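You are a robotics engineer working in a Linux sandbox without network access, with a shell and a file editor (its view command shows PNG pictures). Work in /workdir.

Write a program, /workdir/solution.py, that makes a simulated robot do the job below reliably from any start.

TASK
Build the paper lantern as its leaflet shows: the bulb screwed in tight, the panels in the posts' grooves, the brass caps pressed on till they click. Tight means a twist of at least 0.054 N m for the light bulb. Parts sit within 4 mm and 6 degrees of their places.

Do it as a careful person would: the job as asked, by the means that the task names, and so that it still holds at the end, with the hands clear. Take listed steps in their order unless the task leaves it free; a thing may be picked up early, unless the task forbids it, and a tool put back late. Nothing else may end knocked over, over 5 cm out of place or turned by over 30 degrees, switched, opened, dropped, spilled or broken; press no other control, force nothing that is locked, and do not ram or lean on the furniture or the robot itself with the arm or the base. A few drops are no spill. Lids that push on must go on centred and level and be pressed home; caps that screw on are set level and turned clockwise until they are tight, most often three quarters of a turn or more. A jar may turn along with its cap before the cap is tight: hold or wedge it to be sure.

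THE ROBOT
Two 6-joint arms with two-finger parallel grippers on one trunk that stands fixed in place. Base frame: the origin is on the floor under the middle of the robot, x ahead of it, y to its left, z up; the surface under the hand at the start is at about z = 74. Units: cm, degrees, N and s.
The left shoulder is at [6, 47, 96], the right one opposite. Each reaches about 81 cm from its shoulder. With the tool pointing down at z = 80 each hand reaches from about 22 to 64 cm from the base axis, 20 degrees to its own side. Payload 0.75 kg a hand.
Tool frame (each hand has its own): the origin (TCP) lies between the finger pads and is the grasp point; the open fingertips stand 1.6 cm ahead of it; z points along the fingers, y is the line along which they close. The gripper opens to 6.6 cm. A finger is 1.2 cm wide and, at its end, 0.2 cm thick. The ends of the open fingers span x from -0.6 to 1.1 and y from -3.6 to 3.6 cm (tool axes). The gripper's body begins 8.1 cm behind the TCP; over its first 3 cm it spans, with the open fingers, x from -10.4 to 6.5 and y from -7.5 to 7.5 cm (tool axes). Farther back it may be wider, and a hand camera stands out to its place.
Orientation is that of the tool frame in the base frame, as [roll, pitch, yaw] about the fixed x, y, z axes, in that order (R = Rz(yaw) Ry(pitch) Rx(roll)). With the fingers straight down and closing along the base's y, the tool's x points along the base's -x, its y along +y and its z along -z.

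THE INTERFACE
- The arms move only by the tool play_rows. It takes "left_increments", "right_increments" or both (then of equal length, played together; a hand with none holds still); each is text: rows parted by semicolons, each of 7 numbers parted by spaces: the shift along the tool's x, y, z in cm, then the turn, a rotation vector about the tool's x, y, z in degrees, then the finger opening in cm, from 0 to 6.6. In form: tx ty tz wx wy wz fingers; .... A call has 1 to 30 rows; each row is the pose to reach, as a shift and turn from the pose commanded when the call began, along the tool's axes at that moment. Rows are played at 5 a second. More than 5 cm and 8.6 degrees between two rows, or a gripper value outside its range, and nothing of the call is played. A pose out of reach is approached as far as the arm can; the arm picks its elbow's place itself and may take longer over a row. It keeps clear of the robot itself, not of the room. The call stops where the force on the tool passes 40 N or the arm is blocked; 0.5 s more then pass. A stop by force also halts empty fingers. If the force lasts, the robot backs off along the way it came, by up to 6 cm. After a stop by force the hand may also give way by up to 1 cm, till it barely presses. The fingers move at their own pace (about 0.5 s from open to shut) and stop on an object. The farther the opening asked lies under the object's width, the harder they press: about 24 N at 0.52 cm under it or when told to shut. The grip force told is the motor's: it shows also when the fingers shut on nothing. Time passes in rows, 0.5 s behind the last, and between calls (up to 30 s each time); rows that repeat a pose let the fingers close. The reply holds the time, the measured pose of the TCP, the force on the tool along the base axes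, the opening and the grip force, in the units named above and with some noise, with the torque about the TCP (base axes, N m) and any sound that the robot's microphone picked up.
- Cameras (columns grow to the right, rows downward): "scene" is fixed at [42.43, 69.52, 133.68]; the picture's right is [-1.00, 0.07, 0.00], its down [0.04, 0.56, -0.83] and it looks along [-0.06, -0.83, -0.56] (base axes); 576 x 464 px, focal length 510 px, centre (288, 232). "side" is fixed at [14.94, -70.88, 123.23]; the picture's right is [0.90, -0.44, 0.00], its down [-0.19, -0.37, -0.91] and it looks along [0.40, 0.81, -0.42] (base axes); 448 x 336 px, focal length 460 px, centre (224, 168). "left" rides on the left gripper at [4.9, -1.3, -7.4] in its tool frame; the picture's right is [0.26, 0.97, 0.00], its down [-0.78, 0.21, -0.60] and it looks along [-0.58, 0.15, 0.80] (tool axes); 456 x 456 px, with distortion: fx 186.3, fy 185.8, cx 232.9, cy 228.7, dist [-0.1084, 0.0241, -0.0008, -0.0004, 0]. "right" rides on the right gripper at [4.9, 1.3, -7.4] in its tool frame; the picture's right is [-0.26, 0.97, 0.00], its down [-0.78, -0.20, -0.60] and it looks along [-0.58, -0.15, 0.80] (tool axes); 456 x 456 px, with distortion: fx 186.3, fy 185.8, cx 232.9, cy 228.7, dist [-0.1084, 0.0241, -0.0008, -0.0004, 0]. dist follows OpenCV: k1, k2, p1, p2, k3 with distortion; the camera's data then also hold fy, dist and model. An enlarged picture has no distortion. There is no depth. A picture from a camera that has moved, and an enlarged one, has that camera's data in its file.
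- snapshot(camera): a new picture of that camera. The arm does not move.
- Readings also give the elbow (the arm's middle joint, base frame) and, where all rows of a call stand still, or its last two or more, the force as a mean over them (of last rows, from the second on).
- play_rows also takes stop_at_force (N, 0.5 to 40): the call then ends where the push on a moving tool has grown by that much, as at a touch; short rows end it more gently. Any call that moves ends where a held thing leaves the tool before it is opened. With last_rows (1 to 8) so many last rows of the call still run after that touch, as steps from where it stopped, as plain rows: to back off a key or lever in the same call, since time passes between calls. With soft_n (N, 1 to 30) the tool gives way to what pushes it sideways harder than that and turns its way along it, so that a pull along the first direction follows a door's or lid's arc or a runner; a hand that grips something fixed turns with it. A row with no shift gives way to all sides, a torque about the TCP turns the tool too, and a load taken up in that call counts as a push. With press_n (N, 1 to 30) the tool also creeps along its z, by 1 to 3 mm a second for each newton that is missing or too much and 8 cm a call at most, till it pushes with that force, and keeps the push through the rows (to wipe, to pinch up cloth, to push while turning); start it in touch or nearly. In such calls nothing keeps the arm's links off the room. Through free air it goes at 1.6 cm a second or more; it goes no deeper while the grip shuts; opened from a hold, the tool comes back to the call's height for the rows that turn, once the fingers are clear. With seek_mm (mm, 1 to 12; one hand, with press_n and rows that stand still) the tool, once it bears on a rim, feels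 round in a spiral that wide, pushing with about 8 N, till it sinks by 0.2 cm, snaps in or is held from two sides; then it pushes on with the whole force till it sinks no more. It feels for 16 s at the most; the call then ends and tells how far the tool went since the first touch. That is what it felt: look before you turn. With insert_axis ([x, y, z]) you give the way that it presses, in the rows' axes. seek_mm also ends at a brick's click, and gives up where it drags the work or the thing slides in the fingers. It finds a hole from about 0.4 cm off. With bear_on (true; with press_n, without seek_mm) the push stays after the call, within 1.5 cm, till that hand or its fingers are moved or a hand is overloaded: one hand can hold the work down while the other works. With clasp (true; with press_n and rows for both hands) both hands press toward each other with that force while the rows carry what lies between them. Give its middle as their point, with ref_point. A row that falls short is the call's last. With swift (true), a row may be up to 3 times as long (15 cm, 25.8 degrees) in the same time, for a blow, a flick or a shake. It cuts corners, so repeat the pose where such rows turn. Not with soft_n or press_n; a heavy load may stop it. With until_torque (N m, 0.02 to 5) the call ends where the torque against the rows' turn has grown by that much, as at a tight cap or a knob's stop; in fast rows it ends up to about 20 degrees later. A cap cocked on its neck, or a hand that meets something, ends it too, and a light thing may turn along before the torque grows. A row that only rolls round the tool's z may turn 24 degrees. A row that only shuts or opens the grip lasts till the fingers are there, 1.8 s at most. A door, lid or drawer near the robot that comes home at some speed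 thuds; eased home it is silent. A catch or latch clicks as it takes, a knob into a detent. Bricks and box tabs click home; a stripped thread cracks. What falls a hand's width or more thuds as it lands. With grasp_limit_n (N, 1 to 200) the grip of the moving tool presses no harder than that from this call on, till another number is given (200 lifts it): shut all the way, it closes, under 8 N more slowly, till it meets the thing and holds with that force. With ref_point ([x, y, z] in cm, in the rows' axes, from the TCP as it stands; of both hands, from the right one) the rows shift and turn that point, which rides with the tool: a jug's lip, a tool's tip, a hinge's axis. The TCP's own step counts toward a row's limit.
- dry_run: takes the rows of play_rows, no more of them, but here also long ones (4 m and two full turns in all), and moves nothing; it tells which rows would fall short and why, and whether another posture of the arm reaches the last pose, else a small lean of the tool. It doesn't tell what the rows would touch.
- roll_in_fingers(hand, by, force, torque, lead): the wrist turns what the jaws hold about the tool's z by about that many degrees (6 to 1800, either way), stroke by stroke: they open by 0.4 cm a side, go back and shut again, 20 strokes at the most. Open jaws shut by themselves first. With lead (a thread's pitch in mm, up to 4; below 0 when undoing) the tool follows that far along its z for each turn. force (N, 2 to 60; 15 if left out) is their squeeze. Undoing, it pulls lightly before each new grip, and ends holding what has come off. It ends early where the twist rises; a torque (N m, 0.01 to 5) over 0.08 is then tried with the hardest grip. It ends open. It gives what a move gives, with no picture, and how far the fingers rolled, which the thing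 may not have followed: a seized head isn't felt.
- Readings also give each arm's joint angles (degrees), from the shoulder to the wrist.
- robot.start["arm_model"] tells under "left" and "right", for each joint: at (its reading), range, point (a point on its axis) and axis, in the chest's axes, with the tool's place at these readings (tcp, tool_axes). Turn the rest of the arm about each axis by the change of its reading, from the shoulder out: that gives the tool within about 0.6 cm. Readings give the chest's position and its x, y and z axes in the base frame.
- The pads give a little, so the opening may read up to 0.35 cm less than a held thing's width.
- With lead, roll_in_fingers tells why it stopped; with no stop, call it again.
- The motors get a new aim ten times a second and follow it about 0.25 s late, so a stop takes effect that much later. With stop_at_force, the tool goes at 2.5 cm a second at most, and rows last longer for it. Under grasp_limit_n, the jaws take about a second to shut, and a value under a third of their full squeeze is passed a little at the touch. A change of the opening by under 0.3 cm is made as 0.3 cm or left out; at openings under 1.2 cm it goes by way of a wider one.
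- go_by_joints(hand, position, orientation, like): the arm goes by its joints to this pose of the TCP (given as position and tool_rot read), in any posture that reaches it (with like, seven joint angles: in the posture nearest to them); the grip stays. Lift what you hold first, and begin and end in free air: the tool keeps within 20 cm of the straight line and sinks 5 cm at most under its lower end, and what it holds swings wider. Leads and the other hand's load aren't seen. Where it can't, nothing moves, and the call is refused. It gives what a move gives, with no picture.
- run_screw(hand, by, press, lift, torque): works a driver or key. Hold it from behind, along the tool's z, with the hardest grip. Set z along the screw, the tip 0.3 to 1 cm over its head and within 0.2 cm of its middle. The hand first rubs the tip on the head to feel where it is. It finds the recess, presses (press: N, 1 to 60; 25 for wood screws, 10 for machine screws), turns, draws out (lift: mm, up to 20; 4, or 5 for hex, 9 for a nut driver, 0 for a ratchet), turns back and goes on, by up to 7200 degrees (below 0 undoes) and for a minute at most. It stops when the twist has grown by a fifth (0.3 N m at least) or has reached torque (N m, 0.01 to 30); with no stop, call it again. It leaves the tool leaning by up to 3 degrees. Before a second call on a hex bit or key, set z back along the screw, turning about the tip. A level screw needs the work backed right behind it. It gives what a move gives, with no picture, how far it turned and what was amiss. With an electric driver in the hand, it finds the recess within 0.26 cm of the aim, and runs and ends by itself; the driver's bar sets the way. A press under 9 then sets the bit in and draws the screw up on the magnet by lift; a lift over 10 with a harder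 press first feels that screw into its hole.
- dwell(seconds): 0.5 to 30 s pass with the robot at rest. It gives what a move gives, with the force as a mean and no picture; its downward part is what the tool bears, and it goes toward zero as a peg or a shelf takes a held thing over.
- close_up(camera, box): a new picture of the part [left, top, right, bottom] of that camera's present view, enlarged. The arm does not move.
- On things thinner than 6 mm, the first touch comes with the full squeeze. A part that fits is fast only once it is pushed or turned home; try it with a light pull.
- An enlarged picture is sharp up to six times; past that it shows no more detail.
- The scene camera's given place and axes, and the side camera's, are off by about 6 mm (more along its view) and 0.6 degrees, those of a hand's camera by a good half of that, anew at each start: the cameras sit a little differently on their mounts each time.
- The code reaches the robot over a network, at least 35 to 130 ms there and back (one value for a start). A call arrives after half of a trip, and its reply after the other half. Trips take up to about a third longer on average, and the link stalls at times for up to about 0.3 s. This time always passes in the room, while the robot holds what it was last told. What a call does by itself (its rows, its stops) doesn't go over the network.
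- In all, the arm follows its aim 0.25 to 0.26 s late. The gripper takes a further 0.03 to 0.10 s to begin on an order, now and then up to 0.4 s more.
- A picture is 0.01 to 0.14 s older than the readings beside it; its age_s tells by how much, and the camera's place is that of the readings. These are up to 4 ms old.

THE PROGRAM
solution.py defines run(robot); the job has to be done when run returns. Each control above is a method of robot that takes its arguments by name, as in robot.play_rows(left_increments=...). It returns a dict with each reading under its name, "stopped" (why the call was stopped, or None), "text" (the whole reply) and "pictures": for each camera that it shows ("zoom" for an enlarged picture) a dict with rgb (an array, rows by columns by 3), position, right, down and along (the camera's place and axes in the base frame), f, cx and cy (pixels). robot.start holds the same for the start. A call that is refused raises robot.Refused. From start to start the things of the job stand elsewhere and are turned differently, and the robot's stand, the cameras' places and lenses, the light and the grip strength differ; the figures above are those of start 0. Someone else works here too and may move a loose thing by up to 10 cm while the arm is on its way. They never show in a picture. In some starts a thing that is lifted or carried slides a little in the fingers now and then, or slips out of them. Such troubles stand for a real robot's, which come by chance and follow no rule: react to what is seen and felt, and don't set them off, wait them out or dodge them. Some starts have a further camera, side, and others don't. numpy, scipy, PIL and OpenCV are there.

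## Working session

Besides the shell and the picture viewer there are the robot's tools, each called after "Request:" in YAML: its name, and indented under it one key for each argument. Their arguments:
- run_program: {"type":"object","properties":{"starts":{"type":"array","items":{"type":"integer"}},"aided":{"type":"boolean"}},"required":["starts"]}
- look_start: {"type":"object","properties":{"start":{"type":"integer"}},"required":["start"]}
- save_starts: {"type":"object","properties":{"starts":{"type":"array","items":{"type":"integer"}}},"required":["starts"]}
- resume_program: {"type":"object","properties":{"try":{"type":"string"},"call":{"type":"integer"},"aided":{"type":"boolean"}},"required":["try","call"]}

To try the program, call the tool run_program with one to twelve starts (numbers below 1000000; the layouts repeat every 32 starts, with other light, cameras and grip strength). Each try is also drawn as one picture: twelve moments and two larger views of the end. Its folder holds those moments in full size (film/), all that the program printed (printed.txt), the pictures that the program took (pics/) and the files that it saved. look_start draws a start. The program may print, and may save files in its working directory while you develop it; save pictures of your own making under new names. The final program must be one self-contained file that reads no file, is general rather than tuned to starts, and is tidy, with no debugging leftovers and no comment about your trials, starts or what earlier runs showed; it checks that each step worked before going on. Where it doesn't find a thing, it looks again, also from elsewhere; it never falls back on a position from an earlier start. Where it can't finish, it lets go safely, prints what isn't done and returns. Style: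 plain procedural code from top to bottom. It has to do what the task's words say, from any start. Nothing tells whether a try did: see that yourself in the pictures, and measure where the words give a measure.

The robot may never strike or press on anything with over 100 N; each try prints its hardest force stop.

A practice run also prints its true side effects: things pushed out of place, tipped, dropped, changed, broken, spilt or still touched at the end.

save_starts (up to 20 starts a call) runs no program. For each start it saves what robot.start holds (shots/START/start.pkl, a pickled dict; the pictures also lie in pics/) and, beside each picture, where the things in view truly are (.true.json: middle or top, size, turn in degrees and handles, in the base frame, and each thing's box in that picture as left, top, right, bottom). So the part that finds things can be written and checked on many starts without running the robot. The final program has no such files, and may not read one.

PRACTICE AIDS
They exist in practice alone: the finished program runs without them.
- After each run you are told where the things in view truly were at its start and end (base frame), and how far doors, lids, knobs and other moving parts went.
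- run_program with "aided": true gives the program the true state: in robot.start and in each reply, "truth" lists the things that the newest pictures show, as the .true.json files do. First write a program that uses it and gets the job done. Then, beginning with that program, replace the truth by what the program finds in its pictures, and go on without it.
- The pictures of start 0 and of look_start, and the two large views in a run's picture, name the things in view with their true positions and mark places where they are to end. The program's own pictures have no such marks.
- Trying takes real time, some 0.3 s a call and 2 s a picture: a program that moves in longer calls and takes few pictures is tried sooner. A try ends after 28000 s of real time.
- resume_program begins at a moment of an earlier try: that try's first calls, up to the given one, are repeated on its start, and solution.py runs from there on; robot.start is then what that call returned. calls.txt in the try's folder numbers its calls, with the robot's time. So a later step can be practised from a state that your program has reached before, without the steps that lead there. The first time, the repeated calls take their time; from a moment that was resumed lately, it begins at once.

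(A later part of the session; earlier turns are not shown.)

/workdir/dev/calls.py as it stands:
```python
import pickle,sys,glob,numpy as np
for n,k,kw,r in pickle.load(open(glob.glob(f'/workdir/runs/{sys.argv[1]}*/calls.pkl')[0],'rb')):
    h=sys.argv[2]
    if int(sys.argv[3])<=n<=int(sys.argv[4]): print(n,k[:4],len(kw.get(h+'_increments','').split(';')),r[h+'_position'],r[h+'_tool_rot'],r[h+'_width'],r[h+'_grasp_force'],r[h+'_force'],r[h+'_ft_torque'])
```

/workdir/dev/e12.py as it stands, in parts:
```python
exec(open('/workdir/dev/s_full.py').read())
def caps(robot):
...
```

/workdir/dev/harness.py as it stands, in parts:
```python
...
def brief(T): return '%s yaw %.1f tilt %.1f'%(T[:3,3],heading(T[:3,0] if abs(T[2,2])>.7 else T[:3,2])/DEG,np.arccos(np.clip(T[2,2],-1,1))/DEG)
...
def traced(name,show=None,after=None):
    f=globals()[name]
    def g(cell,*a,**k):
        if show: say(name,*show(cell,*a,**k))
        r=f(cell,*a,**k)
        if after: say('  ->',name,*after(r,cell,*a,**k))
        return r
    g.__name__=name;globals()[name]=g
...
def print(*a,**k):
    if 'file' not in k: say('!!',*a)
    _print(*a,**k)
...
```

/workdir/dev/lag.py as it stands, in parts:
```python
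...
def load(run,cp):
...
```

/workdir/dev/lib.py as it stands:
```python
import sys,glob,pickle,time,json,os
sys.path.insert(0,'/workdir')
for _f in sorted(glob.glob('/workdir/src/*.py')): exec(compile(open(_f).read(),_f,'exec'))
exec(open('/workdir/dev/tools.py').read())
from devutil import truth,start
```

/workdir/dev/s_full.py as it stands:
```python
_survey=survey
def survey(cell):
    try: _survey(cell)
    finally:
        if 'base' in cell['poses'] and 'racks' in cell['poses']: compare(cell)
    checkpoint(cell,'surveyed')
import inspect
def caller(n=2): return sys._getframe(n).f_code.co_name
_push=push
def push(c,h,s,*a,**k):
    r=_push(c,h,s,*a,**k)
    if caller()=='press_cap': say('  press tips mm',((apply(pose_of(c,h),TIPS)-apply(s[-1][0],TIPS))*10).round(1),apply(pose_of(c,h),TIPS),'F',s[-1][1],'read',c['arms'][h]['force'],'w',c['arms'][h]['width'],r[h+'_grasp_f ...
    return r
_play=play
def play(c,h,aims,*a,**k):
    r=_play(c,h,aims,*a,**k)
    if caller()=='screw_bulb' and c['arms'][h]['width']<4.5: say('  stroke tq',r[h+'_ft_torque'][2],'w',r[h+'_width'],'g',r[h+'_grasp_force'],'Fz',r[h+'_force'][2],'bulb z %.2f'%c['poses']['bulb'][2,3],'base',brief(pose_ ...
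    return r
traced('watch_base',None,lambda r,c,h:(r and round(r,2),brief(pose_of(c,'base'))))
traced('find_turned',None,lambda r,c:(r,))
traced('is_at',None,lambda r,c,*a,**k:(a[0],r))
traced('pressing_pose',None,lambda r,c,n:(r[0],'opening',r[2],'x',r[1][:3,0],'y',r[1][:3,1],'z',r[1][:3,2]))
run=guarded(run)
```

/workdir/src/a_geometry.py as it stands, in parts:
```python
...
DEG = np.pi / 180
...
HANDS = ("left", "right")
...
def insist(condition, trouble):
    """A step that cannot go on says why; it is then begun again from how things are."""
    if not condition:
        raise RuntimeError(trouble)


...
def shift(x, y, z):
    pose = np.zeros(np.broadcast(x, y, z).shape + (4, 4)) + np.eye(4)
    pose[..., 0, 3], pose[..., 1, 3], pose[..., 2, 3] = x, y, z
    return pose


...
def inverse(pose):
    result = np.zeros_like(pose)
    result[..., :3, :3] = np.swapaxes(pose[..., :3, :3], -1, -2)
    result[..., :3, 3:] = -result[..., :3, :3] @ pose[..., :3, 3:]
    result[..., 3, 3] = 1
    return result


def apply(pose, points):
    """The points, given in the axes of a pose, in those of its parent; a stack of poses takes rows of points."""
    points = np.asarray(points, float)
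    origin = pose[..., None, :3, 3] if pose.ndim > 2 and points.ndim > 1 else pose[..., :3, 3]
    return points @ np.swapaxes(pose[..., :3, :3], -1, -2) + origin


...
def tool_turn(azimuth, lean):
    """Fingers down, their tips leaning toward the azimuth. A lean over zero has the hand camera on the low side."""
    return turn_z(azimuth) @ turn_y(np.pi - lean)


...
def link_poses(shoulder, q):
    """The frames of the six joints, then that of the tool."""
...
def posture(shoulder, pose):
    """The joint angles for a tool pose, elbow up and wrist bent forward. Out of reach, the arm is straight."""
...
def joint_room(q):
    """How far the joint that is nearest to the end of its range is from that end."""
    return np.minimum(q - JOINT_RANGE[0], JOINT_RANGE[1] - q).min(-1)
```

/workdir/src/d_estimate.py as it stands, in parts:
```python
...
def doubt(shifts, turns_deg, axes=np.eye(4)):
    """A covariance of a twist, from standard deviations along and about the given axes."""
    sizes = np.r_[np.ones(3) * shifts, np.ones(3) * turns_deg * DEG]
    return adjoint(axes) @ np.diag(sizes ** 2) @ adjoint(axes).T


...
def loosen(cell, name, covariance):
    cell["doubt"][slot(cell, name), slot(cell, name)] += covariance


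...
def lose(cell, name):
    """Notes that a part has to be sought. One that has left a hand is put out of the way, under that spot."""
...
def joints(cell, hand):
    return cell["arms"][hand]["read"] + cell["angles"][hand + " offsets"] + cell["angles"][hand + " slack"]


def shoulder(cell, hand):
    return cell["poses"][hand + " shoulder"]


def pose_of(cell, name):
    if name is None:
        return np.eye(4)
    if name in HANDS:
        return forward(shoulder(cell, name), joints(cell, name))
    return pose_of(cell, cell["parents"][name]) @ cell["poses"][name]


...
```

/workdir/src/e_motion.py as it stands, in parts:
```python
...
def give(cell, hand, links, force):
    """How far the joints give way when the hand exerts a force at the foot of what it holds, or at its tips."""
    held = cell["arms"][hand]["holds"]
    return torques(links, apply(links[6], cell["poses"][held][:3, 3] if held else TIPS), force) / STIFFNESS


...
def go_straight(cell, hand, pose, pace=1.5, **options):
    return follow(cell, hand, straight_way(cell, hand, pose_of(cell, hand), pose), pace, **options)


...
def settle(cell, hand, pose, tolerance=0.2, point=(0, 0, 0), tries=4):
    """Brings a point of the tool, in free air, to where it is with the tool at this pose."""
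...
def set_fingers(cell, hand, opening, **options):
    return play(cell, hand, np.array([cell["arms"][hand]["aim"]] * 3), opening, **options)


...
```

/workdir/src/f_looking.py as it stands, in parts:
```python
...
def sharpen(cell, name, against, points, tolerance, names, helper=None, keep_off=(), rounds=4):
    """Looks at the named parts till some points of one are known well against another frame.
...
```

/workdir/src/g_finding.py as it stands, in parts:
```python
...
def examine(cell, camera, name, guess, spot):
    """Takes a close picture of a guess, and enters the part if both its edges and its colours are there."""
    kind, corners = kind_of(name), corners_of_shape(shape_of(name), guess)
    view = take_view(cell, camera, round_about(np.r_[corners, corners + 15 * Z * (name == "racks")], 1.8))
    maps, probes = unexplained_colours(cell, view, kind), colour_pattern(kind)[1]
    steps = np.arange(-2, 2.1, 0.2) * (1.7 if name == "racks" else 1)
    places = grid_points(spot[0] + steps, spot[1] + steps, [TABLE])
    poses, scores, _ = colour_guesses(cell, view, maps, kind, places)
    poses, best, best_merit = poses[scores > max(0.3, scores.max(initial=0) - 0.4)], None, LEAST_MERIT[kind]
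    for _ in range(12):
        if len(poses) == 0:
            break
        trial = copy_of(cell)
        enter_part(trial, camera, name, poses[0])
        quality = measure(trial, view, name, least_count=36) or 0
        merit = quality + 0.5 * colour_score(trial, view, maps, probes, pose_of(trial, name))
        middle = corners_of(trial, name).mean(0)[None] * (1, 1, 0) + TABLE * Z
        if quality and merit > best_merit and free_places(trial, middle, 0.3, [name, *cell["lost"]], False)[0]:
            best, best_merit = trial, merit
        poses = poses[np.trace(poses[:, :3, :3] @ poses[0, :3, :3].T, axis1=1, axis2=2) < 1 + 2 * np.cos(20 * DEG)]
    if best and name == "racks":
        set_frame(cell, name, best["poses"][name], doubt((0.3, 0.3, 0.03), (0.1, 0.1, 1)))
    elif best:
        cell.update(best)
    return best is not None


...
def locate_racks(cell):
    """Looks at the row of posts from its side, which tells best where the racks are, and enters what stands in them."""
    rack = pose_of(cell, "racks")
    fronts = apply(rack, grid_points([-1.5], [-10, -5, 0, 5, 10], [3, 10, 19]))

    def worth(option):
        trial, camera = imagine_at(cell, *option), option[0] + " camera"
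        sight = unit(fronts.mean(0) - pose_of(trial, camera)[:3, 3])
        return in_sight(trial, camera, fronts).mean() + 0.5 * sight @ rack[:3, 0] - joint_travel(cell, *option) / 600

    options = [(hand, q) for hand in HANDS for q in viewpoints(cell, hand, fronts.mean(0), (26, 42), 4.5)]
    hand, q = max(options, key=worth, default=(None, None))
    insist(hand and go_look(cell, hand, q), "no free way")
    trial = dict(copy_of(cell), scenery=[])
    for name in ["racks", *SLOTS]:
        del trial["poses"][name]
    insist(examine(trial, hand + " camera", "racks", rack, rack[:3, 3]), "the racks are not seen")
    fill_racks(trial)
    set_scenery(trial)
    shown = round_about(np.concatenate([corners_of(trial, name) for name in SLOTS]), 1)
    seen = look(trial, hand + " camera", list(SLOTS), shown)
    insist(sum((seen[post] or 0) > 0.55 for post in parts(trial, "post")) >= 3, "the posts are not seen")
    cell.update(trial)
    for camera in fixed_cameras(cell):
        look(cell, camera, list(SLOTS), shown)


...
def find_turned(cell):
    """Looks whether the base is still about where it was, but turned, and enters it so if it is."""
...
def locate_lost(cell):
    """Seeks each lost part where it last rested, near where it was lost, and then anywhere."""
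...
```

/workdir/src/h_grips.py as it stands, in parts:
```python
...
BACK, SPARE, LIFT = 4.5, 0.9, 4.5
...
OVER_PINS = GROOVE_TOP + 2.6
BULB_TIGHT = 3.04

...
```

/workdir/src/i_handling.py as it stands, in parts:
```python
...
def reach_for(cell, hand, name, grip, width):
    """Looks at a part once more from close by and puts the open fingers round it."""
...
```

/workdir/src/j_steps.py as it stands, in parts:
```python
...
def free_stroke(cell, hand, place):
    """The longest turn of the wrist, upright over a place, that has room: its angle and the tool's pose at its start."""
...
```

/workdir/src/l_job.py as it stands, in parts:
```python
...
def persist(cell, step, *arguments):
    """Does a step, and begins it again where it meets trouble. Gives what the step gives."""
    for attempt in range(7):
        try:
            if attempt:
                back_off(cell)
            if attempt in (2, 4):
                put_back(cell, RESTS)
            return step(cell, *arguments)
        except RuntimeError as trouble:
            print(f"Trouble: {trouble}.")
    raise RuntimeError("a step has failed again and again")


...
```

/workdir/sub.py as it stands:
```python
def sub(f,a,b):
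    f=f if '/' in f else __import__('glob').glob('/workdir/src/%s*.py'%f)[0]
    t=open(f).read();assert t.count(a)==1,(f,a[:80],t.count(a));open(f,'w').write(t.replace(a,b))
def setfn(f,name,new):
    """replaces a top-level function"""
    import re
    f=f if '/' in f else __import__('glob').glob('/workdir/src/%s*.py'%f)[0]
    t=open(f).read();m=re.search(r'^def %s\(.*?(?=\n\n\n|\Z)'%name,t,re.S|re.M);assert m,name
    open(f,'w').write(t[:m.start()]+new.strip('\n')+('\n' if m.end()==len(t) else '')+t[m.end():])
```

```bash
cd /workdir && python3 dev/calls.py 031_start41 right 174 217;  python3 dev/calls.py 031_start44 right 139 187
```

```text
174 play 16 [36.19, -26.97, 82.48] [178.3, 0.3, 126.9] 3.29 9.1 [2.7, 2.7, 0.8] [-0.04, 0.01, 0.05]
175 play 3 [36.24, -27.04, 82.46] [178.3, 0.3, 126.8] 5.4 0.0 [1.9, 1.7, 0.4] [0.07, -0.1, 0.03]
176 play 14 [36.23, -27.1, 82.49] [-178.4, -0.3, -53.5] 5.4 0.1 [0.8, -0.2, 0.0] [0.05, -0.15, -0.04]
178 play 3 [36.25, -27.11, 82.49] [-178.4, -0.4, -53.4] 3.29 8.1 [1.8, -0.1, 2.2] [-0.04, 0.07, -0.02]
179 play 1 [36.26, -27.1, 82.47] [-178.3, -0.4, -53.4] 3.29 8.4 [2.1, 1.1, 6.7] [-0.11, 0.17, -0.01]
180 play 16 [36.12, -27.05, 82.29] [178.3, 0.2, 126.9] 3.27 7.9 [0.2, 1.0, 0.0] [0.04, -0.02, -0.02]
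181 play 3 [36.14, -27.09, 82.28] [178.3, 0.2, 126.7] 5.38 0.1 [0.5, 0.2, 0.0] [0.12, -0.15, 0.05]
182 play 14 [36.2, -27.19, 82.28] [-178.4, -0.5, -54.0] 5.38 0.0 [1.1, 0.2, 0.6] [0.06, -0.04, -0.06]
184 play 3 [36.21, -27.21, 82.28] [-178.4, -0.5, -53.6] 3.29 8.8 [2.5, 0.8, 2.2] [0.01, 0.09, -0.03]
185 play 1 [36.22, -27.2, 82.25] [-178.3, -0.5, -53.6] 3.27 8.3 [1.7, 1.0, 5.4] [-0.08, 0.14, -0.01]
186 play 16 [36.03, -27.1, 82.09] [178.4, 0.5, 127.5] 3.25 9.0 [0.7, 2.0, -0.2] [-0.05, 0.0, 0.09]
187 play 3 [36.07, -27.17, 82.06] [178.4, 0.4, 126.8] 5.43 0.1 [-0.7, -0.8, -0.5] [0.13, -0.12, 0.03]
188 play 14 [36.1, -27.21, 82.07] [-178.4, -0.4, -53.4] 5.43 0.0 [0.9, 0.4, -0.2] [0.05, -0.13, 0.04]
190 play 3 [36.09, -27.19, 82.07] [-178.4, -0.3, -53.4] 3.25 9.6 [4.0, 3.1, 3.7] [-0.09, 0.12, 0.01]
191 play 1 [36.1, -27.19, 82.02] [-178.2, -0.3, -53.2] 3.25 9.2 [3.9, 2.3, 6.2] [-0.11, 0.16, 0.03]
192 play 16 [35.7, -27.29, 81.62] [178.9, 0.5, 127.8] 3.08 9.3 [-1.0, 0.5, -0.9] [0.04, 0.03, 0.1]
193 play 3 [35.75, -27.35, 81.61] [178.9, 0.4, 127.1] 5.38 0.0 [-1.5, -1.2, -1.3] [0.11, -0.16, 0.01]
194 play 14 [35.75, -27.48, 81.6] [-179.0, -0.3, -53.6] 5.38 0.1 [-0.7, 0.1, -0.6] [0.08, -0.03, -0.07]
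196 play 2 [35.78, -27.67, 82.4] [-178.5, -0.7, -52.9] 5.38 0.1 [5.2, 3.5, -5.4] [0.13, -0.16, -0.04]
197 play 3 [35.73, -27.69, 82.51] [-178.4, -0.8, -52.9] 3.38 11.4 [4.0, 2.2, 0.0] [0.17, -0.29, 0.04]
198 play 2 [35.74, -27.69, 82.49] [-178.3, -0.8, -52.9] 3.38 12.2 [-0.9, -0.9, 7.5] [0.13, -0.12, 0.05]
199 play 16 [34.76, -26.11, 82.2] [178.8, -0.2, 129.1] 0.0 0.6 [0.2, 1.3, 1.4] [-0.08, 0.12, 0.01]
200 go_b 1 [34.76, -26.09, 82.21] [178.7, -0.2, 129.1] 0.0 23.9 [1.1, 0.1, -0.1] [0.06, -0.08, 0.0]
201 play 3 [34.76, -26.09, 82.21] [178.7, -0.2, 129.1] 5.36 0.2 [0.2, 0.6, 0.2] [0.05, -0.03, 0.03]
202 play 14 [35.68, -27.67, 82.17] [-179.0, -0.5, -53.5] 5.36 0.2 [0.8, 1.1, -0.3] [0.14, -0.16, -0.04]
204 play 2 [36.26, -28.34, 82.46] [-178.4, -0.6, -53.2] 5.36 0.1 [1.0, 0.9, -4.4] [-0.15, 0.16, -0.01]
205 play 3 [36.38, -28.22, 82.5] [-178.0, -0.6, -53.2] 3.38 15.3 [0.4, 0.0, -0.2] [0.07, -0.19, -0.01]
206 play 3 [36.38, -28.23, 82.47] [-178.0, -0.6, -53.2] 3.38 14.8 [2.8, 1.7, 11.7] [-0.15, 0.24, 0.01]
207 play 16 [35.47, -26.49, 82.25] [177.8, -0.4, 129.6] 0.0 1.4 [0.6, 1.5, 0.9] [0.05, 0.09, -0.03]
208 go_b 1 [35.47, -26.49, 82.25] [177.8, -0.4, 129.7] 0.0 24.4 [-0.1, -0.2, -1.7] [0.05, -0.07, -0.01]
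209 play 3 [35.47, -26.49, 82.25] [177.8, -0.4, 129.7] 5.45 0.0 [0.5, 0.3, -0.4] [0.09, -0.1, -0.04]
210 play 14 [36.2, -28.5, 82.09] [-178.8, -0.4, -53.3] 5.45 0.0 [0.4, 1.2, -0.8] [-0.03, -0.05, 0.02]
212 play 1 [37.17, -28.9, 82.52] [-178.4, -0.7, -52.9] 5.45 0.0 [-4.7, -2.6, 0.7] [0.12, -0.14, 0.0]
213 play 3 [37.26, -28.84, 82.54] [-178.3, -0.8, -53.0] 3.38 15.1 [-3.9, -2.0, -0.5] [0.08, -0.2, 0.02]
214 play 2 [37.26, -28.84, 82.53] [-178.3, -0.8, -53.0] 3.38 15.0 [1.0, 0.8, 5.2] [0.21, -0.16, 0.07]
215 play 16 [35.91, -27.96, 82.07] [179.5, 0.1, 160.1] 0.0 24.3 [-0.2, 0.2, 0.1] [-0.01, 0.06, -0.01]
216 go_b 1 [35.91, -27.96, 82.07] [179.5, 0.1, 160.1] 0.0 24.0 [-0.8, -0.1, -1.3] [0.08, -0.08, -0.02]
217 play 3 [35.91, -27.96, 82.07] [179.5, 0.1, 160.1] 5.38 0.1 [0.0, -0.7, -0.1] [0.07, -0.07, 0.03]
139 play 3 [43.5, -2.94, 83.35] [179.5, -1.5, -37.4] 5.66 0.1 [-4.6, -4.2, 2.6] [-0.15, 0.06, 0.01]
140 play 1 [43.58, -2.61, 83.59] [-179.8, -1.3, -37.5] 5.66 0.0 [-5.9, -6.6, 0.1] [0.02, -0.06, 0.0]
141 play 3 [43.52, -2.56, 83.64] [-180.0, -1.3, -37.5] 3.39 8.4 [5.2, 6.1, 8.2] [-0.19, 0.17, -0.01]
142 play 2 [43.46, -2.57, 83.57] [-179.9, -1.7, -37.4] 3.39 8.4 [8.7, 9.6, 8.7] [-0.02, 0.14, 0.0]
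143 play 16 [43.53, -2.61, 83.38] [-179.7, 1.8, 143.1] 3.39 8.6 [8.5, 10.8, 5.1] [-0.16, 0.07, 0.01]
144 play 3 [43.36, -2.8, 83.08] [-179.2, 1.7, 142.9] 5.38 0.0 [4.8, 6.8, 0.3] [-0.13, 0.09, 0.03]
145 play 14 [43.47, -2.77, 83.42] [179.3, -1.8, -37.9] 5.38 0.0 [-7.7, -9.3, 0.2] [0.1, -0.11, 0.0]
147 play 3 [43.53, -2.64, 83.57] [179.7, -1.8, -37.5] 3.39 9.0 [7.2, 8.4, 7.7] [-0.16, 0.13, 0.0]
148 play 2 [43.48, -2.72, 83.56] [179.4, -1.8, -37.5] 3.39 8.8 [9.7, 10.8, 1.0] [-0.08, 0.19, 0.04]
149 play 16 [43.41, -2.73, 84.05] [-179.5, 1.8, 142.7] 3.39 8.3 [-9.0, -10.5, -8.0] [0.13, -0.1, 0.05]
150 play 3 [43.54, -2.59, 83.96] [179.9, 1.8, 142.7] 5.38 0.1 [10.4, 12.6, -2.2] [-0.12, 0.02, -0.03]
151 play 14 [43.49, -2.72, 83.99] [-180.0, -1.9, -38.0] 5.38 0.1 [-1.0, -0.9, -2.7] [0.11, -0.11, 0.02]
154 play 1 [43.41, -2.74, 83.3] [-179.9, -1.8, -37.6] 5.38 0.0 [9.9, 12.3, -1.7] [-0.16, 0.05, -0.02]
155 play 1 [43.41, -2.79, 83.07] [-180.0, -1.8, -37.6] 5.38 0.1 [10.8, 12.9, -1.4] [-0.16, 0.08, 0.0]
156 play 3 [43.34, -2.79, 83.2] [-179.8, -1.2, -37.2] 3.39 8.6 [-0.2, 0.4, 0.0] [0.09, -0.21, 0.0]
157 play 4 [43.34, -2.79, 83.18] [-179.6, -1.2, -37.1] 3.39 8.5 [4.8, 6.8, 6.7] [0.04, -0.08, 0.0]
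158 play 16 [43.53, -2.7, 84.52] [179.7, 1.8, 142.8] 3.39 8.8 [0.1, -0.2, -7.4] [-0.11, 0.1, -0.02]
159 play 3 [43.55, -2.67, 84.52] [179.6, 1.8, 142.8] 5.38 0.0 [3.0, 3.3, -2.8] [-0.12, 0.08, -0.01]
160 play 14 [43.68, -2.51, 84.84] [-179.1, -1.8, -37.9] 5.38 0.1 [-1.9, -1.8, -2.3] [0.13, -0.09, 0.03]
162 play 3 [43.44, -2.79, 83.14] [-179.7, -1.4, -37.5] 5.38 0.1 [0.8, 1.1, 2.7] [-0.17, 0.05, -0.01]
163 play 3 [43.41, -2.75, 82.93] [-180.0, -1.2, -37.4] 3.39 8.5 [-3.2, -4.8, 0.4] [0.25, -0.13, -0.02]
164 play 1 [43.42, -2.74, 82.81] [180.0, -1.3, -37.4] 3.35 7.3 [-4.9, -7.3, 3.5] [0.12, -0.12, -0.04]
165 play 16 [43.47, -2.86, 83.59] [-179.5, 1.7, 142.7] 3.31 7.6 [-2.5, -3.0, -10.4] [0.07, -0.14, 0.01]
166 play 3 [43.62, -2.64, 84.19] [179.9, 1.8, 142.6] 5.42 0.0 [1.5, 1.8, -3.7] [0.16, -0.14, 0.01]
167 play 14 [43.73, -2.55, 84.72] [-179.3, -1.8, -38.0] 5.42 0.1 [5.0, 6.6, -1.6] [-0.09, 0.1, -0.01]
169 play 2 [43.34, -3.09, 83.23] [-179.7, -1.6, -37.6] 5.42 0.0 [9.4, 12.0, -1.9] [-0.11, 0.04, 0.02]
170 play 3 [43.19, -3.25, 83.23] [179.9, -1.3, -37.2] 3.39 9.2 [0.1, 0.7, -0.8] [-0.14, 0.02, 0.0]
171 play 4 [43.21, -3.24, 83.22] [179.7, -1.3, -37.2] 3.39 9.0 [-2.1, -0.9, 5.9] [-0.06, 0.07, -0.01]
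172 play 16 [43.38, -2.89, 84.04] [-179.9, 1.7, 142.8] 3.39 8.8 [-1.8, -1.8, -9.8] [0.03, -0.01, 0.0]
173 play 3 [43.56, -2.68, 84.6] [179.5, 1.7, 142.8] 5.38 0.1 [-0.2, 0.1, -3.1] [0.09, -0.1, 0.01]
174 play 14 [43.69, -2.56, 84.88] [-179.0, -1.8, -37.7] 5.38 0.0 [-2.0, -2.8, -3.2] [0.18, -0.08, -0.02]
176 play 3 [43.33, -2.84, 83.15] [-179.7, -1.5, -37.6] 5.38 0.0 [0.1, 1.1, 2.4] [-0.14, 0.02, -0.05]
177 play 3 [43.27, -2.91, 82.74] [-179.9, -1.3, -37.6] 3.31 8.3 [5.6, 6.5, 3.9] [-0.19, 0.08, 0.01]
178 play 2 [43.25, -2.9, 82.57] [-179.9, -1.4, -37.5] 3.24 8.5 [-4.0, -5.4, 3.8] [0.12, -0.07, 0.0]
179 play 16 [43.51, -2.73, 84.0] [-180.0, 1.7, 142.7] 3.24 8.5 [7.7, 8.3, -8.8] [-0.11, 0.08, 0.0]
180 play 3 [43.53, -2.67, 84.13] [179.9, 1.7, 142.7] 5.42 0.1 [1.9, 2.5, -3.6] [0.08, -0.15, 0.07]
181 play 14 [43.7, -2.57, 84.44] [-179.3, -1.9, -37.8] 5.42 0.1 [10.1, 12.0, -1.1] [-0.05, 0.14, 0.0]
183 play 3 [43.3, -2.86, 83.22] [-179.9, -1.5, -37.3] 5.42 0.0 [10.4, 12.0, -1.7] [-0.16, 0.05, -0.01]
184 play 3 [43.25, -3.05, 83.27] [-180.0, -1.4, -37.4] 3.39 8.6 [5.5, 6.1, 0.5] [-0.25, 0.07, -0.04]
185 play 4 [43.26, -3.05, 83.27] [179.9, -1.4, -37.4] 3.39 8.7 [1.0, 0.0, 6.3] [-0.08, 0.07, 0.02]
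186 play 16 [43.53, -2.79, 84.41] [179.9, 1.8, 142.6] 3.39 8.5 [3.3, 3.6, -7.9] [-0.12, 0.06, 0.01]
187 play 3 [43.57, -2.74, 84.41] [179.7, 1.8, 142.6] 5.38 0.0 [3.2, 4.4, -2.5] [-0.16, 0.07, 0.0]
```

```bash
cd /workdir && cat dev/aims.py; sed -n '/^def note/,/^def [a-m]/p' src/d_estimate.py; sed -n '/^def posture/,/^def joint_room/p' src/a_geometry.py; python3 - <<'EOF'
import pickle,numpy as np
C=pickle.load(open('/workdir/runs/031_start44/calls.pkl','rb'))
for n,k,kw,r in C:
    if 154<=n<=167:
        rows=kw.get('right_increments','').split(';')
        print(n,k,rows[0][:48],'|',rows[-1][:52],'|',r['right_position'][2],r['right_joint angles'])
EOF
```

```text
exec(open('/workdir/dev/lib.py').read())
run,cp,h,a,b=sys.argv[1],sys.argv[2],sys.argv[3],int(sys.argv[4]),int(sys.argv[5])
n0,_,c=pickle.load(open(glob.glob('/workdir/runs/'+cp)[0],'rb'));T=forward(SHOULDER[h],c['arms'][h]['aim'])
for n,k,kw,r in pickle.load(open(glob.glob(f'/workdir/runs/{run}*/calls.pkl')[0],'rb')):
    if n<=n0 or h+'_increments' not in kw: continue
    row=np.array(kw[h+'_increments'].split(';')[-1].split(),float);T=T@from_twist(row[:6]*(1,1,1,DEG,DEG,DEG))
    q=posture(SHOULDER[h],T)/DEG;rd=posture(SHOULDER[h],read_pose(r,h))/DEG
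    if a<=n<=b: print(n,'aim',T[:3,3],q,'lag',q-rd,r[h+'_width'])
def note(cell, reply):
    """Takes the readings from a reply of the robot."""
    for hand in HANDS:
        set_reading(cell, hand, posture(SHOULDER[hand], read_pose(reply, hand)))
        cell["arms"][hand].update(width=reply[hand + "_width"], force=np.array(reply[hand + "_force"]))
    cell["snaps"] += any(word in line for line in reply["text"].splitlines() if line.startswith("heard")
                         for word in ("snap", "click"))
    return reply


def given_pose(picture):
def posture(shoulder, pose):
    """The joint angles for a tool pose, elbow up and wrist bent forward. Out of reach, the arm is straight."""
    pose = inverse(shoulder) @ pose
    wrist = pose[..., :3, 3] - HAND_LENGTH * pose[..., :3, 2]
    upper, crook = np.linalg.norm(ELBOW), np.arctan2(ELBOW[0], ELBOW[2])
    cosine = np.clip(((wrist ** 2).sum(-1) - upper ** 2 - FOREARM ** 2) / (2 * upper * FOREARM), -1, 1)
    bend = np.arccos(cosine)
    waist = heading(wrist)
    pitch = (np.arctan2(np.hypot(wrist[..., 0], wrist[..., 1]), wrist[..., 2])
             - np.arctan2(FOREARM * np.sin(bend), upper + FOREARM * cosine))
    rot = turn_y(-pitch - bend) @ turn_z(-waist) @ pose
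    return np.stack([waist, pitch - crook, bend + crook, np.arctan2(rot[..., 1, 2], rot[..., 0, 2]),
                     np.arccos(np.clip(rot[..., 2, 2], -1, 1)), np.arctan2(rot[..., 2, 1], -rot[..., 2, 0])], -1)


def joint_room(q):
154 play_rows 0.0376 0.1619 0.6370 0.2182 -0.3150 -0.0058 5.40 | 0.0376 0.1619 0.6370 0.2182 -0.3150 -0.0058 5.4000 | 83.3 [50.4, 56.3, 0.0, 42.3, -1.8, 81.3, -91.7]
155 play_rows 0.0227 0.0723 0.0806 -0.1025 -0.1345 -0.0651 5.4 | 0.0227 0.0723 0.0806 -0.1025 -0.1345 -0.0651 5.4000 | 83.07 [50.4, 56.2, 0.0, 42.7, -1.8, 81.0, -91.7]
156 play_rows 0.0000 0.0000 0.0000 0.0000 0.0000 0.0000 0.0000 |  0.0000 0.0000 0.0000 0.0000 0.0000 0.0000 0.0000 | 83.2 [50.2, 55.8, 0.0, 43.2, -1.2, 80.7, -92.5]
157 play_rows -0.0181 0.1296 0.4007 -0.4941 -0.0289 -0.0085 0. |  -0.1075 0.7996 2.3332 -2.8991 -0.1690 -0.0495 0.000 | 83.18 [50.2, 55.6, 0.0, 43.7, -1.2, 80.3, -92.5]
158 play_rows 0.0341 -0.8795 -3.0987 2.7831 0.6164 0.1324 0.00 |  0.0719 -1.0765 -3.7751 -1.0747 5.6393 -179.7570 0.0 | 84.52 [50.3, 55.7, 0.0, 41.0, -1.8, 82.9, 87.7]
159 play_rows 0.0000 0.0000 0.0000 0.0000 0.0000 0.0000 5.4000 |  0.0000 0.0000 0.0000 0.0000 0.0000 0.0000 5.4000 | 84.52 [50.3, 55.7, 0.0, 41.0, -1.8, 82.8, 87.7]
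160 play_rows 0.0000 0.0000 0.0000 0.0000 0.0000 0.0000 5.4000 |  0.0000 0.0000 0.0000 0.0000 0.0000 180.0000 5.4000 | 84.84 [50.3, 55.7, 0.0, 40.3, -1.8, 83.0, -91.6]
162 play_rows -0.0017 0.2048 0.9093 -0.7994 -0.1646 0.0783 5.4 |  -0.0760 0.7507 3.4412 -2.5036 -0.6016 -0.1063 5.400 | 83.14 [50.2, 56.0, 0.0, 43.2, -1.4, 80.5, -92.0]
163 play_rows 0.0000 0.0000 0.0000 0.0000 0.0000 0.0000 0.0000 |  0.0000 0.0000 0.0000 0.0000 0.0000 0.0000 0.0000 | 82.93 [50.2, 56.4, 0.0, 42.7, -1.3, 80.8, -92.2]
164 play_rows -0.0449 0.1880 0.5630 -0.6053 -0.0707 -0.0149 0. | -0.0449 0.1880 0.5630 -0.6053 -0.0707 -0.0149 0.0000 | 82.81 [50.2, 56.6, 0.0, 42.6, -1.3, 80.8, -92.2]
165 play_rows 0.0433 -0.5422 -3.3678 2.2982 0.6037 0.1041 0.00 |  0.0848 -0.7401 -4.0417 -1.0711 4.8584 -179.8086 0.0 | 83.59 [50.3, 56.6, 0.0, 41.1, -1.7, 82.8, 87.8]
166 play_rows 0.0000 0.0000 0.0000 0.0000 0.0000 0.0000 5.4000 |  0.0000 0.0000 0.0000 0.0000 0.0000 0.0000 5.4000 | 84.19 [50.3, 56.5, 0.0, 40.1, -1.7, 83.2, 87.8]
167 play_rows 0.0000 0.0000 0.0000 0.0000 0.0000 0.0000 5.4000 |  0.0000 0.0000 0.0000 0.0000 0.0000 180.0000 5.4000 | 84.72 [50.3, 56.1, 0.0, 40.0, -1.8, 83.3, -91.6]
```

```bash
cd /workdir && grep -n "cell.update" src/*.py && cat > /tmp/ed14.py <<'EOF'
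from sub import *
import re
s=open('/workdir/src/g_finding.py').read()
s=s.replace('cell.update(best)','cell.update(best, arms=cell["arms"])').replace('cell.update(trial)','cell.update(trial, arms=cell["arms"])')
open('/workdir/src/g_finding.py','w').write(s)
setfn('j_','screw_bulb','''def roll_wrist(cell, hand, angle, hold=0):
    """Turns the last joint alone. Gives the robot's reply."""
    angles = np.r_[np.linspace(0, angle, int(abs(angle) / (15 * DEG)) + 2)[1:], [angle] * hold]
    return play(cell, hand, cell["arms"][hand]["aim"] + np.outer(angles, np.eye(6)[5]))


def turn_bulb(cell, hand, stroke):
    """One stroke, in short steps where the thread may end. Tells whether the bulb held against the fingers.

    The hand bears down while it turns; otherwise the thread would lift the base and turn it along.
    """
    arm = cell["arms"][hand]
    arm.update(goal=joints(cell, hand), trim=np.zeros(6))
    push(cell, hand, [(pose_of(cell, hand), -3 * Z)])
    first, width, felt = arm["aim"][5], arm["width"], 0
    step = (cell["poses"]["bulb"][2, 3] - BULB_TIGHT - 0.15) / BULB_LEAD * 2 * np.pi
    while felt < 2 and first + stroke - arm["aim"][5] > 2 * DEG:
        step = min(max(step, 20 * DEG) if not felt else 6 * DEG, first + stroke - arm["aim"][5])
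        reply = roll_wrist(cell, hand, step, hold=1)
        slipped = bool(reply["stopped"]) or arm["width"] < width - 0.35
        felt, step = 2 * slipped + (felt + 1) * (reply[hand + "_ft_torque"][2] > 0.11), 0
    eased = arm["aim"] + give(cell, hand, link_poses(shoulder(cell, hand), joints(cell, hand)), 4 * Z)
    play(cell, hand, eased[None])
    set_fingers(cell, hand, 5.4)
    roll_wrist(cell, hand, first - arm["aim"][5])
    return felt >= 2


def screw_bulb(cell):
    """Turns the bulb stroke by stroke, till it is down on its socket and the wrist feels it hold."""
    locate_lost(cell)
    over = shift(*apply(pose_of(cell, "bulb"), (0, 0, 5.6)))
    hand = max(HANDS, key=lambda hand: free_stroke(cell, hand, over)[0] + joint_room(
        posture(shoulder(cell, hand), over @ tool_turn(0, 0)) * (1, 1, 1, 1, 1, 0)))
    stroke, tool = free_stroke(cell, hand, over)
    insist(stroke > 0, "there is no room to turn the bulb")
    reach_for(cell, hand, "bulb", inverse(pose_of(cell, "bulb")) @ tool, 3.6)
    holds, idle = 0, 0
    for _ in range(int(14 * np.pi / stroke)):
        tool[:3, 3] = apply(pose_of(cell, "bulb"), (0, 0, 5.4))
        miss = pose_of(cell, hand)[:3, 3] - tool[:3, 3]
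        if np.hypot(*miss[:2]) > 0.2 or abs(miss[2]) > 0.5:
            settle(cell, hand, tool, 0.2, tries=2)
        set_fingers(cell, hand, 0, grasp_limit_n=min(12 + 2 * idle, 16))
        insist(cell["arms"][hand]["width"] > 2.5, "the bulb is not between the fingers")
        holds = (holds + 1) * turn_bulb(cell, hand, stroke)
        loosen(cell, "base", doubt((0.1, 0.1, 0), (0, 0, 3)))
        loosen(cell, "bulb", doubt((0.02, 0.02, 0.2), (1.5, 1.5, 0)))
        seen = sharpen(cell, "bulb", "base", [(0, 0, 7)], 0.06, ["base", "bulb"])
        if seen["base"] == 0 and not find_turned(cell):
            lose(cell, "base")
        insist(seen["bulb"] and not cell["lost"], "the bulb is not seen on the base")
        above = cell["poses"]["bulb"][2, 3] - BULB_TIGHT
        idle += above < 0.1
        if holds and above < 0.14 * holds:
            go_straight(cell, hand, shift(0, 0, BACK) @ pose_of(cell, hand))
            return
    raise RuntimeError("the bulb does not get tight")
''')
sub('h_','BULB_TIGHT = 3.04','BULB_TIGHT, BULB_LEAD = 3.04, 0.28')
sub('l_','''        except RuntimeError as trouble:
            print(f"Trouble: {trouble}.")''','''        except (RuntimeError, cell["robot"].Refused) as trouble:
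            print(f"Trouble: {trouble}.")''')
s=open('/workdir/dev/s_full.py').read()
a=s.index('_play=play');b=s.index("traced('watch_base'")
s=s[:a]+'''traced('roll_wrist',None,lambda r,c,h,a,**k:('%.0f'%(a/DEG),'tq',r[h+'_ft_torque'][2],'w',r[h+'_width'],'g',r[h+'_grasp_force'],'Fz',r[h+'_force'][2],'z',r[h+'_position'][2]))
traced('turn_bulb',lambda c,h,s:('bulb z %.2f'%c['poses']['bulb'][2,3],'base',brief(pose_of(c,'base'))),lambda r,*a:(r,))
'''+s[b:]
open('/workdir/dev/s_full.py','w').write(s)
EOF
PYTHONPATH=/workdir python3 /tmp/ed14.py; ./lg 031_start42 | sed -n '/choose_site/,$p' | grep -v "hover\|width\|  stroke\|watch_base" | awk '/CHECKPOINT fit_next 5/{f=1} f||/choose_site|slide_base|CHECKPOINT/' | cut -c1-175 | head -120
```

```text
src/g_finding.py:171:        cell.update(best)
src/g_finding.py:283:    cell.update(trial)
src/g_finding.py:314:            cell.update(trial)
[74 172s]   -> choose_site [33.88 -9.36 74.03] yaw 0.0 tilt 0.0 cpu 103
[121 350s] slide_base [48.2   0.11 74.03] yaw 4.8 tilt 0.0 -> [33.88 -9.36 74.03] yaw -0.0 tilt 0.0
[140 377s]   -> slide_base [ 36.64 -10.93  74.  ] yaw 21.6 tilt 0.1
[140 377s] slide_base [ 36.64 -10.93  74.03] yaw 21.6 tilt 0.0 -> [33.88 -9.36 74.03] yaw -0.0 tilt 0.0
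[156 404s]   -> slide_base [33.41 -9.23 74.03] yaw -0.2 tilt 0.1
[156 404s] CHECKPOINT set_base 0
[172 429s] CHECKPOINT fit_next 1
[225 529s] CHECKPOINT screw_bulb 1
[248 568s] CHECKPOINT fit_next 2
[270 604s] CHECKPOINT fit_next 3
[291 641s] CHECKPOINT fit_next 4
[313 678s] CHECKPOINT fit_next 5
[313 678s] ===== fit_next panel
[313 678s] pick_up left panel 4 lean -40 az -92 at [-1.27  0.   12.91] [55.56 14.41 74.49] yaw 90.1 tilt 1.6
[320 693s]   -> line_up None sd 0.171 mm [552.2 141.9 791.3] deg [ 1.   1.4 90.4]
[324 703s]    see 324 scene panel 4 q0.66 n263 s35 REJECTED [-0.38  0.19  0.13] [ 0.5  0.7 -0.7]
[326 703s]   -> line_up base sd 0.085 mm [-66.5   9.7 199.7] deg [  1.5  -2.  101.3]
[330 709s]   -> ease_in mm [ 0.9  0.5 -1.3] deg [ 0.1 -0.1  0.2] F [0. 0. 0.] read [ 0.5 -2.3  3.2]
[331 716s]   -> ease_in mm [ 0.  -1.2  0.6] deg [-0.2  0.3  0. ] F [0. 0. 0.] read [ 3.7 -8.4  0.1]
[332 720s]   -> ease_in mm [ 1.9 -1.1 -0.6] deg [-0.  -0.2  0.2] F [0. 0. 0.] read [-5.6 11.6 -4. ]
[333 726s]   -> ease_in mm [-0.5 -1.3  1.9] deg [-0.1  0.1 -0.2] F [0. 0. 0.] read [ 4.3 -8.9  0.5]
[336 726s]   -> line_up base sd 0.077 mm [-54.2  -5.1 151.5] deg [-1.6  2.6 88.9]
[336 726s]   -> in_grooves False [[[1.07, 0.05], [10.86, -0.35]], [[0.18, 10.06], [-0.08, 0.28]]]
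[338 736s]   -> ease_in mm [ 1.4 -1.5  0.4] deg [-0.3 -0.  -0.1] F [0. 0. 0.] read [  7.5 -13.1   1.8]
[341 736s]   -> line_up base sd 0.077 mm [-53.6   1.5 142. ] deg [ 0.1 -0.4 90.5]
[341 736s]   -> in_grooves False [[[0.6, -0.03], [10.4, -0.18]], [[0.15, 10.57], [0.12, 0.77]]]
[342 739s]   -> ease_in mm [0.2 1.3 0.2] deg [ 0.2 -0.1 -0.2] F [0. 0. 0.] read [-5.9 12.8 -4.4]
[345 741s]   -> line_up base sd 0.064 mm [-65.1   5.5 197.6] deg [  0.4  -0.  101. ]
[350 747s]   -> ease_in mm [-1.5 -1.2  2.7] deg [-0.2  0.3  0.1] F [0. 0. 0.] read [ 1.6 -2.3  2.8]
[352 755s]   -> ease_in mm [-0.9 -1.5  0.8] deg [-0.1  0.3  0.1] F [0. 0. 0.] read [ 2.7 -7.1 -0.8]
[353 759s]   -> ease_in mm [-0.6 -1.   0.4] deg [ 0.  -0.   0.2] F [0. 0. 0.] read [-5.2 11.9 -3.2]
[355 767s]   -> ease_in mm [-0.1  0.2 -0.4] deg [0.2 0.2 0.1] F [0. 0. 0.] read [  6.2 -12.3   1.5]
[357 767s]   -> line_up base sd 0.080 mm [-54.6   0.3 149.9] deg [-0.3  0.5 90.1]
[357 767s]   -> in_grooves True [[[0.63, -0.02], [10.42, -0.17]], [[0.01, 10.38], [-0.02, 0.58]]]
[358 770s]   -> ease_in mm [-0.7  0.6  0.5] deg [-0.1  0.3  0. ] F [-0. -0. -0.] read [ 0.3 -2.5  3.3]
[359 771s]   -> ease_in mm [-0.3  0.8  0.7] deg [-0.1  0.2  0.3] F [-0. -0. -0.] read [ 1.5 -1.7  2.7]
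[360 773s]   -> ease_in mm [-0.2 -0.   1.9] deg [-0.2  0.3 -0.2] F [-0. -0. -1.] read [-0.5  3.1  5.4]
[360 773s] let_go left panel 4 [ 26.9  -10.97  76.94] yaw 74.0 tilt 0.5 lean -40 az -106
[364 776s]   -> is_seated panel 4 1 False mm [ 0.2 -0.9  4.3] deg [-0.1  0.1 -0.1]
[364 776s] !! Trouble: panel 4 is not at its seat.
[364 776s] pick_up right panel 4 lean 0 az -37 at [ 0.3  0.  13.1] [ 27.   -10.96  77.18] yaw 74.2 tilt 0.2
[372 796s]   -> line_up None sd 0.177 mm [ 273.8 -108.2  817.2] deg [-1.2 -2.5 74.2]
[374 801s]    see 374 scene post 2 q0.20 n233 s1 REJECTED [0.02 0.01 0.  ] [-0.  -0.3  0.4]
[374 801s]   -> line_up base sd 0.066 mm [  5.7 -60.5 191.7] deg [  1.7   0.4 -10.5]
[376 804s]   -> ease_in mm [ 0.4 -1.   0.1] deg [-0.1  0.1 -0.1] F [0. 0. 0.] read [ 1.4 -0.1  3.8]
[377 808s]   -> ease_in mm [ 0.5 -0.4  0. ] deg [ 0.  -0.3 -0.2] F [0. 0. 0.] read [4.1 5.3 1.2]
[378 811s]   -> ease_in mm [ 0.9 -1.3 -1. ] deg [-0.3 -0.   0.1] F [0. 0. 0.] read [-4.  -5.2 -2.6]
[379 816s]   -> ease_in mm [ 0.5 -1.3 -0.4] deg [-0.3 -0.1  0.1] F [0. 0. 0.] read [4.6 6.4 1.6]
[380 816s]    see 380 scene post 2 q0.21 n151 s8 REJECTED [-0.01 -0.01 -0.  ] [ 0.7  3.  -0.1]
[381 816s]    see 381 right post 2 q0.31 n63 s1 REJECTED [ 0.    0.02 -0.01] [-1.1  0.2 -0.2]
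[381 816s]   -> line_up base sd 0.038 mm [  0.5 -56.3 150.1] deg [-0.5 -0.3 -0.3]
[381 816s]   -> in_grooves True [[[10.39, -0.25], [0.59, -0.15]], [[-0.27, 0.5], [-0.34, 10.3]]]
[382 818s]   -> ease_in mm [-2.  -1.6  0.9] deg [-0.2  0.1 -0.3] F [-0. -0. -0.] read [0.  0.1 2.2]
[383 820s]   -> ease_in mm [ 0.1 -0.5 -0.5] deg [-0.1  0.   0.2] F [-0. -0. -0.] read [0.7 0.5 2.7]
[384 821s]   -> ease_in mm [-0.5 -1.3  1.8] deg [-0.  -0.1 -0. ] F [-0. -0. -1.] read [0.4 0.3 6.2]
[384 821s] let_go right panel 4 [ 30.56 -17.79  76.95] yaw -15.8 tilt 0.3 lean -1 az 126
[387 824s]   -> is_seated panel 4 2 True mm [ 0.7  0.8 -0. ] deg [  -0.     0.8 -179.8]
[387 824s] CHECKPOINT fit_next 6
[387 824s] ===== fit_next panel
[387 824s] pick_up left panel 2 lean -30 az -93 at [ 1.76  0.   12.95] [47.51 14.41 74.47] yaw 90.1 tilt 1.6
[394 839s]   -> line_up None sd 0.202 mm [472.6 145.7 788.5] deg [ 1.2  0.9 90.3]
[397 847s]    see 397 scene post 3 q0.17 n145 s5 REJECTED [ 0.   -0.01 -0.  ] [1.7 0.5 0.2]
[397 847s]    see 397 scene post 2 q0.55 n143 s14 WIDER [-0.35 -0.03 -0.01] [ 3.1 -0.1  4.2]
[399 847s]    see 399 side post 3 q0.16 n81 s6 REJECTED [ 0.   -0.01  0.01] [ 1.8 -0.7  0.2]
[399 847s]    see 399 side post 2 q0.41 n92 s0 REJECTED [-0.01  0.   -0.02] [0.  0.  0.1]
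[399 847s]   -> line_up base sd 0.112 mm [-66.5   2.7 194.7] deg [ -0.2   0.6 100.8]
[402 852s]   -> ease_in mm [-0.1  1.3 -0.7] deg [ 0.2 -0.  -0.1] F [0. 0. 0.] read [  6.3 -13.    2.5]
[404 859s]   -> ease_in mm [ 0.9 -0.7 -0.8] deg [ 0.  -0.3  0.2] F [0. 0. 0.] read [  5.9 -11.7   2.2]
[405 863s]   -> ease_in mm [ 0.6  1.6 -0.9] deg [ 0.2 -0.3  0. ] F [0. 0. 0.] read [-6.1 11.1 -4.3]
[406 870s]   -> ease_in mm [-0.1  0.9  0.8] deg [0.2 0.  0. ] F [0. 0. 0.] read [  6.1 -13.6   3.5]
[407 870s]    see 407 left post 2 q0.26 n56 s5 REJECTED [ 0.04 -0.07 -0.02] [-0.  -1.4  1.4]
[408 870s]    see 408 scene post 3 q0.16 n90 s15 REJECTED [ 0.01 -0.03  0.  ] [ 4.3  0.2 -0.8]
[409 870s]    see 409 right post 3 q0.07 n68 s0 REJECTED [-0.   -0.01  0.  ] [ 0.3 -0.  -0.3]
[409 870s]    see 409 right post 2 q0.16 n131 s1 REJECTED [ 0.   -0.05 -0.02] [-0.2 -0.1  0.2]
[410 870s]    see 410 side post 3 q0.25 n47 s11 REJECTED [ 0.01 -0.02  0.  ] [3.7 0.3 0.3]
[410 870s]   -> line_up base sd 0.077 mm [-55.4   1.5 151.7] deg [ 0.8 -1.  90. ]
[410 870s]   -> in_grooves False [[[0.5, -0.08], [10.3, -0.25]], [[1.16, 11.51], [0.35, 1.76]]]
[411 878s]   -> ease_in mm [-0.  -0.4 -0.7] deg [0.1 0.1 0. ] F [0. 0. 0.] read [  6.9 -12.    1.7]
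[412 878s]    see 412 scene post 3 q0.17 n82 s8 REJECTED [ 0.01 -0.03  0.  ] [3.8 0.4 0.7]
[413 878s]    see 413 right post 3 q0.09 n69 s4 REJECTED [ 0.02  0.04 -0.  ] [-2.4  0.7  0.9]
[413 878s]    see 413 right post 2 q0.19 n135 s3 REJECTED [-0.    0.01 -0.04] [-0.4 -0.1 -0.1]
[414 878s]    see 414 left post 2 q0.35 n54 s2 REJECTED [ 0.03 -0.08 -0.02] [-0.3 -0.1 -0.6]
[414 878s]   -> line_up base sd 0.065 mm [-54.   -2.1 140.5] deg [-1.   1.4 90.1]
[414 878s]   -> in_grooves False [[[0.86, 0.04], [10.66, -0.1]], [[1.42, 11.14], [0.51, 1.45]]]
[415 882s]   -> ease_in mm [ 0.4  0.3 -1.1] deg [ 0.  -0.1 -0.4] F [0. 0. 0.] read [-6.1 12.9 -5.8]
[417 884s]    see 417 scene post 3 q0.18 n155 s2 REJECTED [-0.01  0.02 -0.  ] [1.9 0.7 0.8]
[418 884s]    see 418 left post 2 q0.31 n48 s3 REJECTED [ 0.03 -0.03 -0.04] [-0.3 -0.2 -1. ]
[419 884s]    see 419 side post 3 q0.23 n70 s19 REJECTED [ 0.01 -0.04 -0.  ] [6.4 1.4 2.7]
[419 884s]   -> line_up base sd 0.093 mm [-67.2   4.6 196.9] deg [  0.1   0.2 100.8]
[421 887s]   -> ease_in mm [0.4 0.7 1.1] deg [0.1 0.  0.1] F [0. 0. 0.] read [  4.2 -12.4   2.5]
[423 895s]   -> ease_in mm [ 0.9 -1.  -0.1] deg [-0.2 -0.2  0.2] F [0. 0. 0.] read [  5.3 -13.1   3.6]
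[424 899s]   -> ease_in mm [ 1.1  0.8 -1. ] deg [ 0.1 -0.2  0.2] F [0. 0. 0.] read [-6.  11.9 -3.2]
[426 907s]   -> ease_in mm [ 0.1 -0.  -0.3] deg [0.1 0.  0.2] F [0. 0. 0.] read [  7.  -14.2   2.5]
[427 907s]    see 427 scene post 3 q0.24 n89 s13 REJECTED [ 0.03 -0.09  0.  ] [ 5.7 -0.3  2.1]
[428 907s]    see 428 right post 3 q0.05 n71 s0 REJECTED [ 0.   -0.01  0.  ] [ 1.  -0.1 -0.5]
[428 907s]    see 428 right post 2 q0.14 n131 s2 REJECTED [ 0.   -0.04 -0.04] [-0.5 -0.1 -0.2]
[429 907s]    see 429 left post 2 q0.38 n53 s7 REJECTED [ 0.06 -0.14 -0.11] [-0.8 -0.2 -0.9]
[430 907s]    see 430 side post 3 q0.20 n46 s8 REJECTED [ 0.01 -0.03  0.  ] [ 4.7  1.3 -0.5]
[430 907s]   -> line_up base sd 0.069 mm [-54.2   0.3 150.9] deg [ 0.  -0.3 90.3]
[430 907s]   -> in_grooves False [[[0.62, 0.01], [10.42, -0.1]], [[1.51, 11.42], [0.55, 1.7]]]
[431 915s]   -> ease_in mm [-0.3 -0.4 -0.4] deg [0.  0.1 0.2] F [0. 0. 0.] read [  5.3 -12.    0.8]
[432 915s]    see 432 scene post 3 q0.17 n83 s10 REJECTED [ 0.02 -0.04  0.  ] [5.7 1.3 0.8]
[433 915s]    see 433 right post 3 q0.08 n73 s2 REJECTED [-0.   -0.02  0.  ] [ 2.6 -0.4 -0.4]
[433 915s]    see 433 right post 2 q0.18 n135 s6 REJECTED [ 0.   -0.06 -0.06] [-0.7 -0.1 -0. ]
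[434 915s]    see 434 left post 2 q0.34 n56 s8 REJECTED [ 0.02 -0.16  0.03] [-0.3 -0.2 -0.8]
[435 915s]    see 435 side post 3 q0.20 n38 s6 REJECTED [ 0.   -0.01  0.  ] [ 4.4  1.3 -1.6]
[435 915s]   -> line_up base sd 0.065 mm [-53.9  -0.6 140.1] deg [-0.2  0.3 90.1]
[435 915s]   -> in_grooves False [[[0.71, 0.05], [10.51, -0.1]], [[1.52, 11.28], [0.54, 1.57]]]
[436 919s]   -> ease_in mm [ 0.7  2.  -1.8] deg [ 0.3 -0.2  0. ] F [0. 0. 0.] read [-1.5  2.1  0.6]
[438 921s]    see 438 scene post 3 q0.55 n97 s26 WIDER [ 0.01  0.01 -0.  ] [11.1  1.  11.2]
[439 921s]    see 439 left post 2 q0.20 n82 s6 REJECTED [ 0.05 -0.01 -0.09] [-0.6  0.1 -0.3]
[439 921s]   -> line_up base sd 0.051 mm [-64.   -5.2 196.6] deg [-0.  -0.3 78.5]
[441 925s]   -> ease_in mm [ 0.4 -0.3  0.2] deg [-0.2  0.   0.2] F [0. 0. 0.] read [  7.1 -15.1   3.5]
[442 932s]   -> ease_in mm [ 0.4  1.  -0. ] deg [ 0.2 -0.1 -0.1] F [0. 0. 0.] read [  7.  -13.7   3.7]
[443 935s]   -> ease_in mm [ 0.7  0.6 -0.9] deg [-0.  -0.2  0. ] F [0. 0. 0.] read [ 2.6 -6.5 -1.1]
[445 943s]   -> ease_in mm [-0.3 -0.1  0.4] deg [-0.1 -0.1 -0.2] F [0. 0. 0.] read [  7.5 -13.7   3.1]
[446 943s]    see 446 scene post 3 q0.24 n113 s1 REJECTED [ 0.    0.04 -0.  ] [0.3 0.1 1.3]
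[447 943s]    see 447 right post 3 q0.21 n88 s6 REJECTED [-0.05 -0.08  0.  ] [ 1.6 -2.8 -1. ]
[447 943s]    see 447 right post 2 q0.14 n124 s1 REJECTED [-0.   -0.   -0.03] [-0.2 -0.1 -0.1]
[448 943s]    see 448 left post 2 q0.25 n63 s2 REJECTED [ 0.03 -0.03 -0.08] [-0.4 -0.  -0.2]
```

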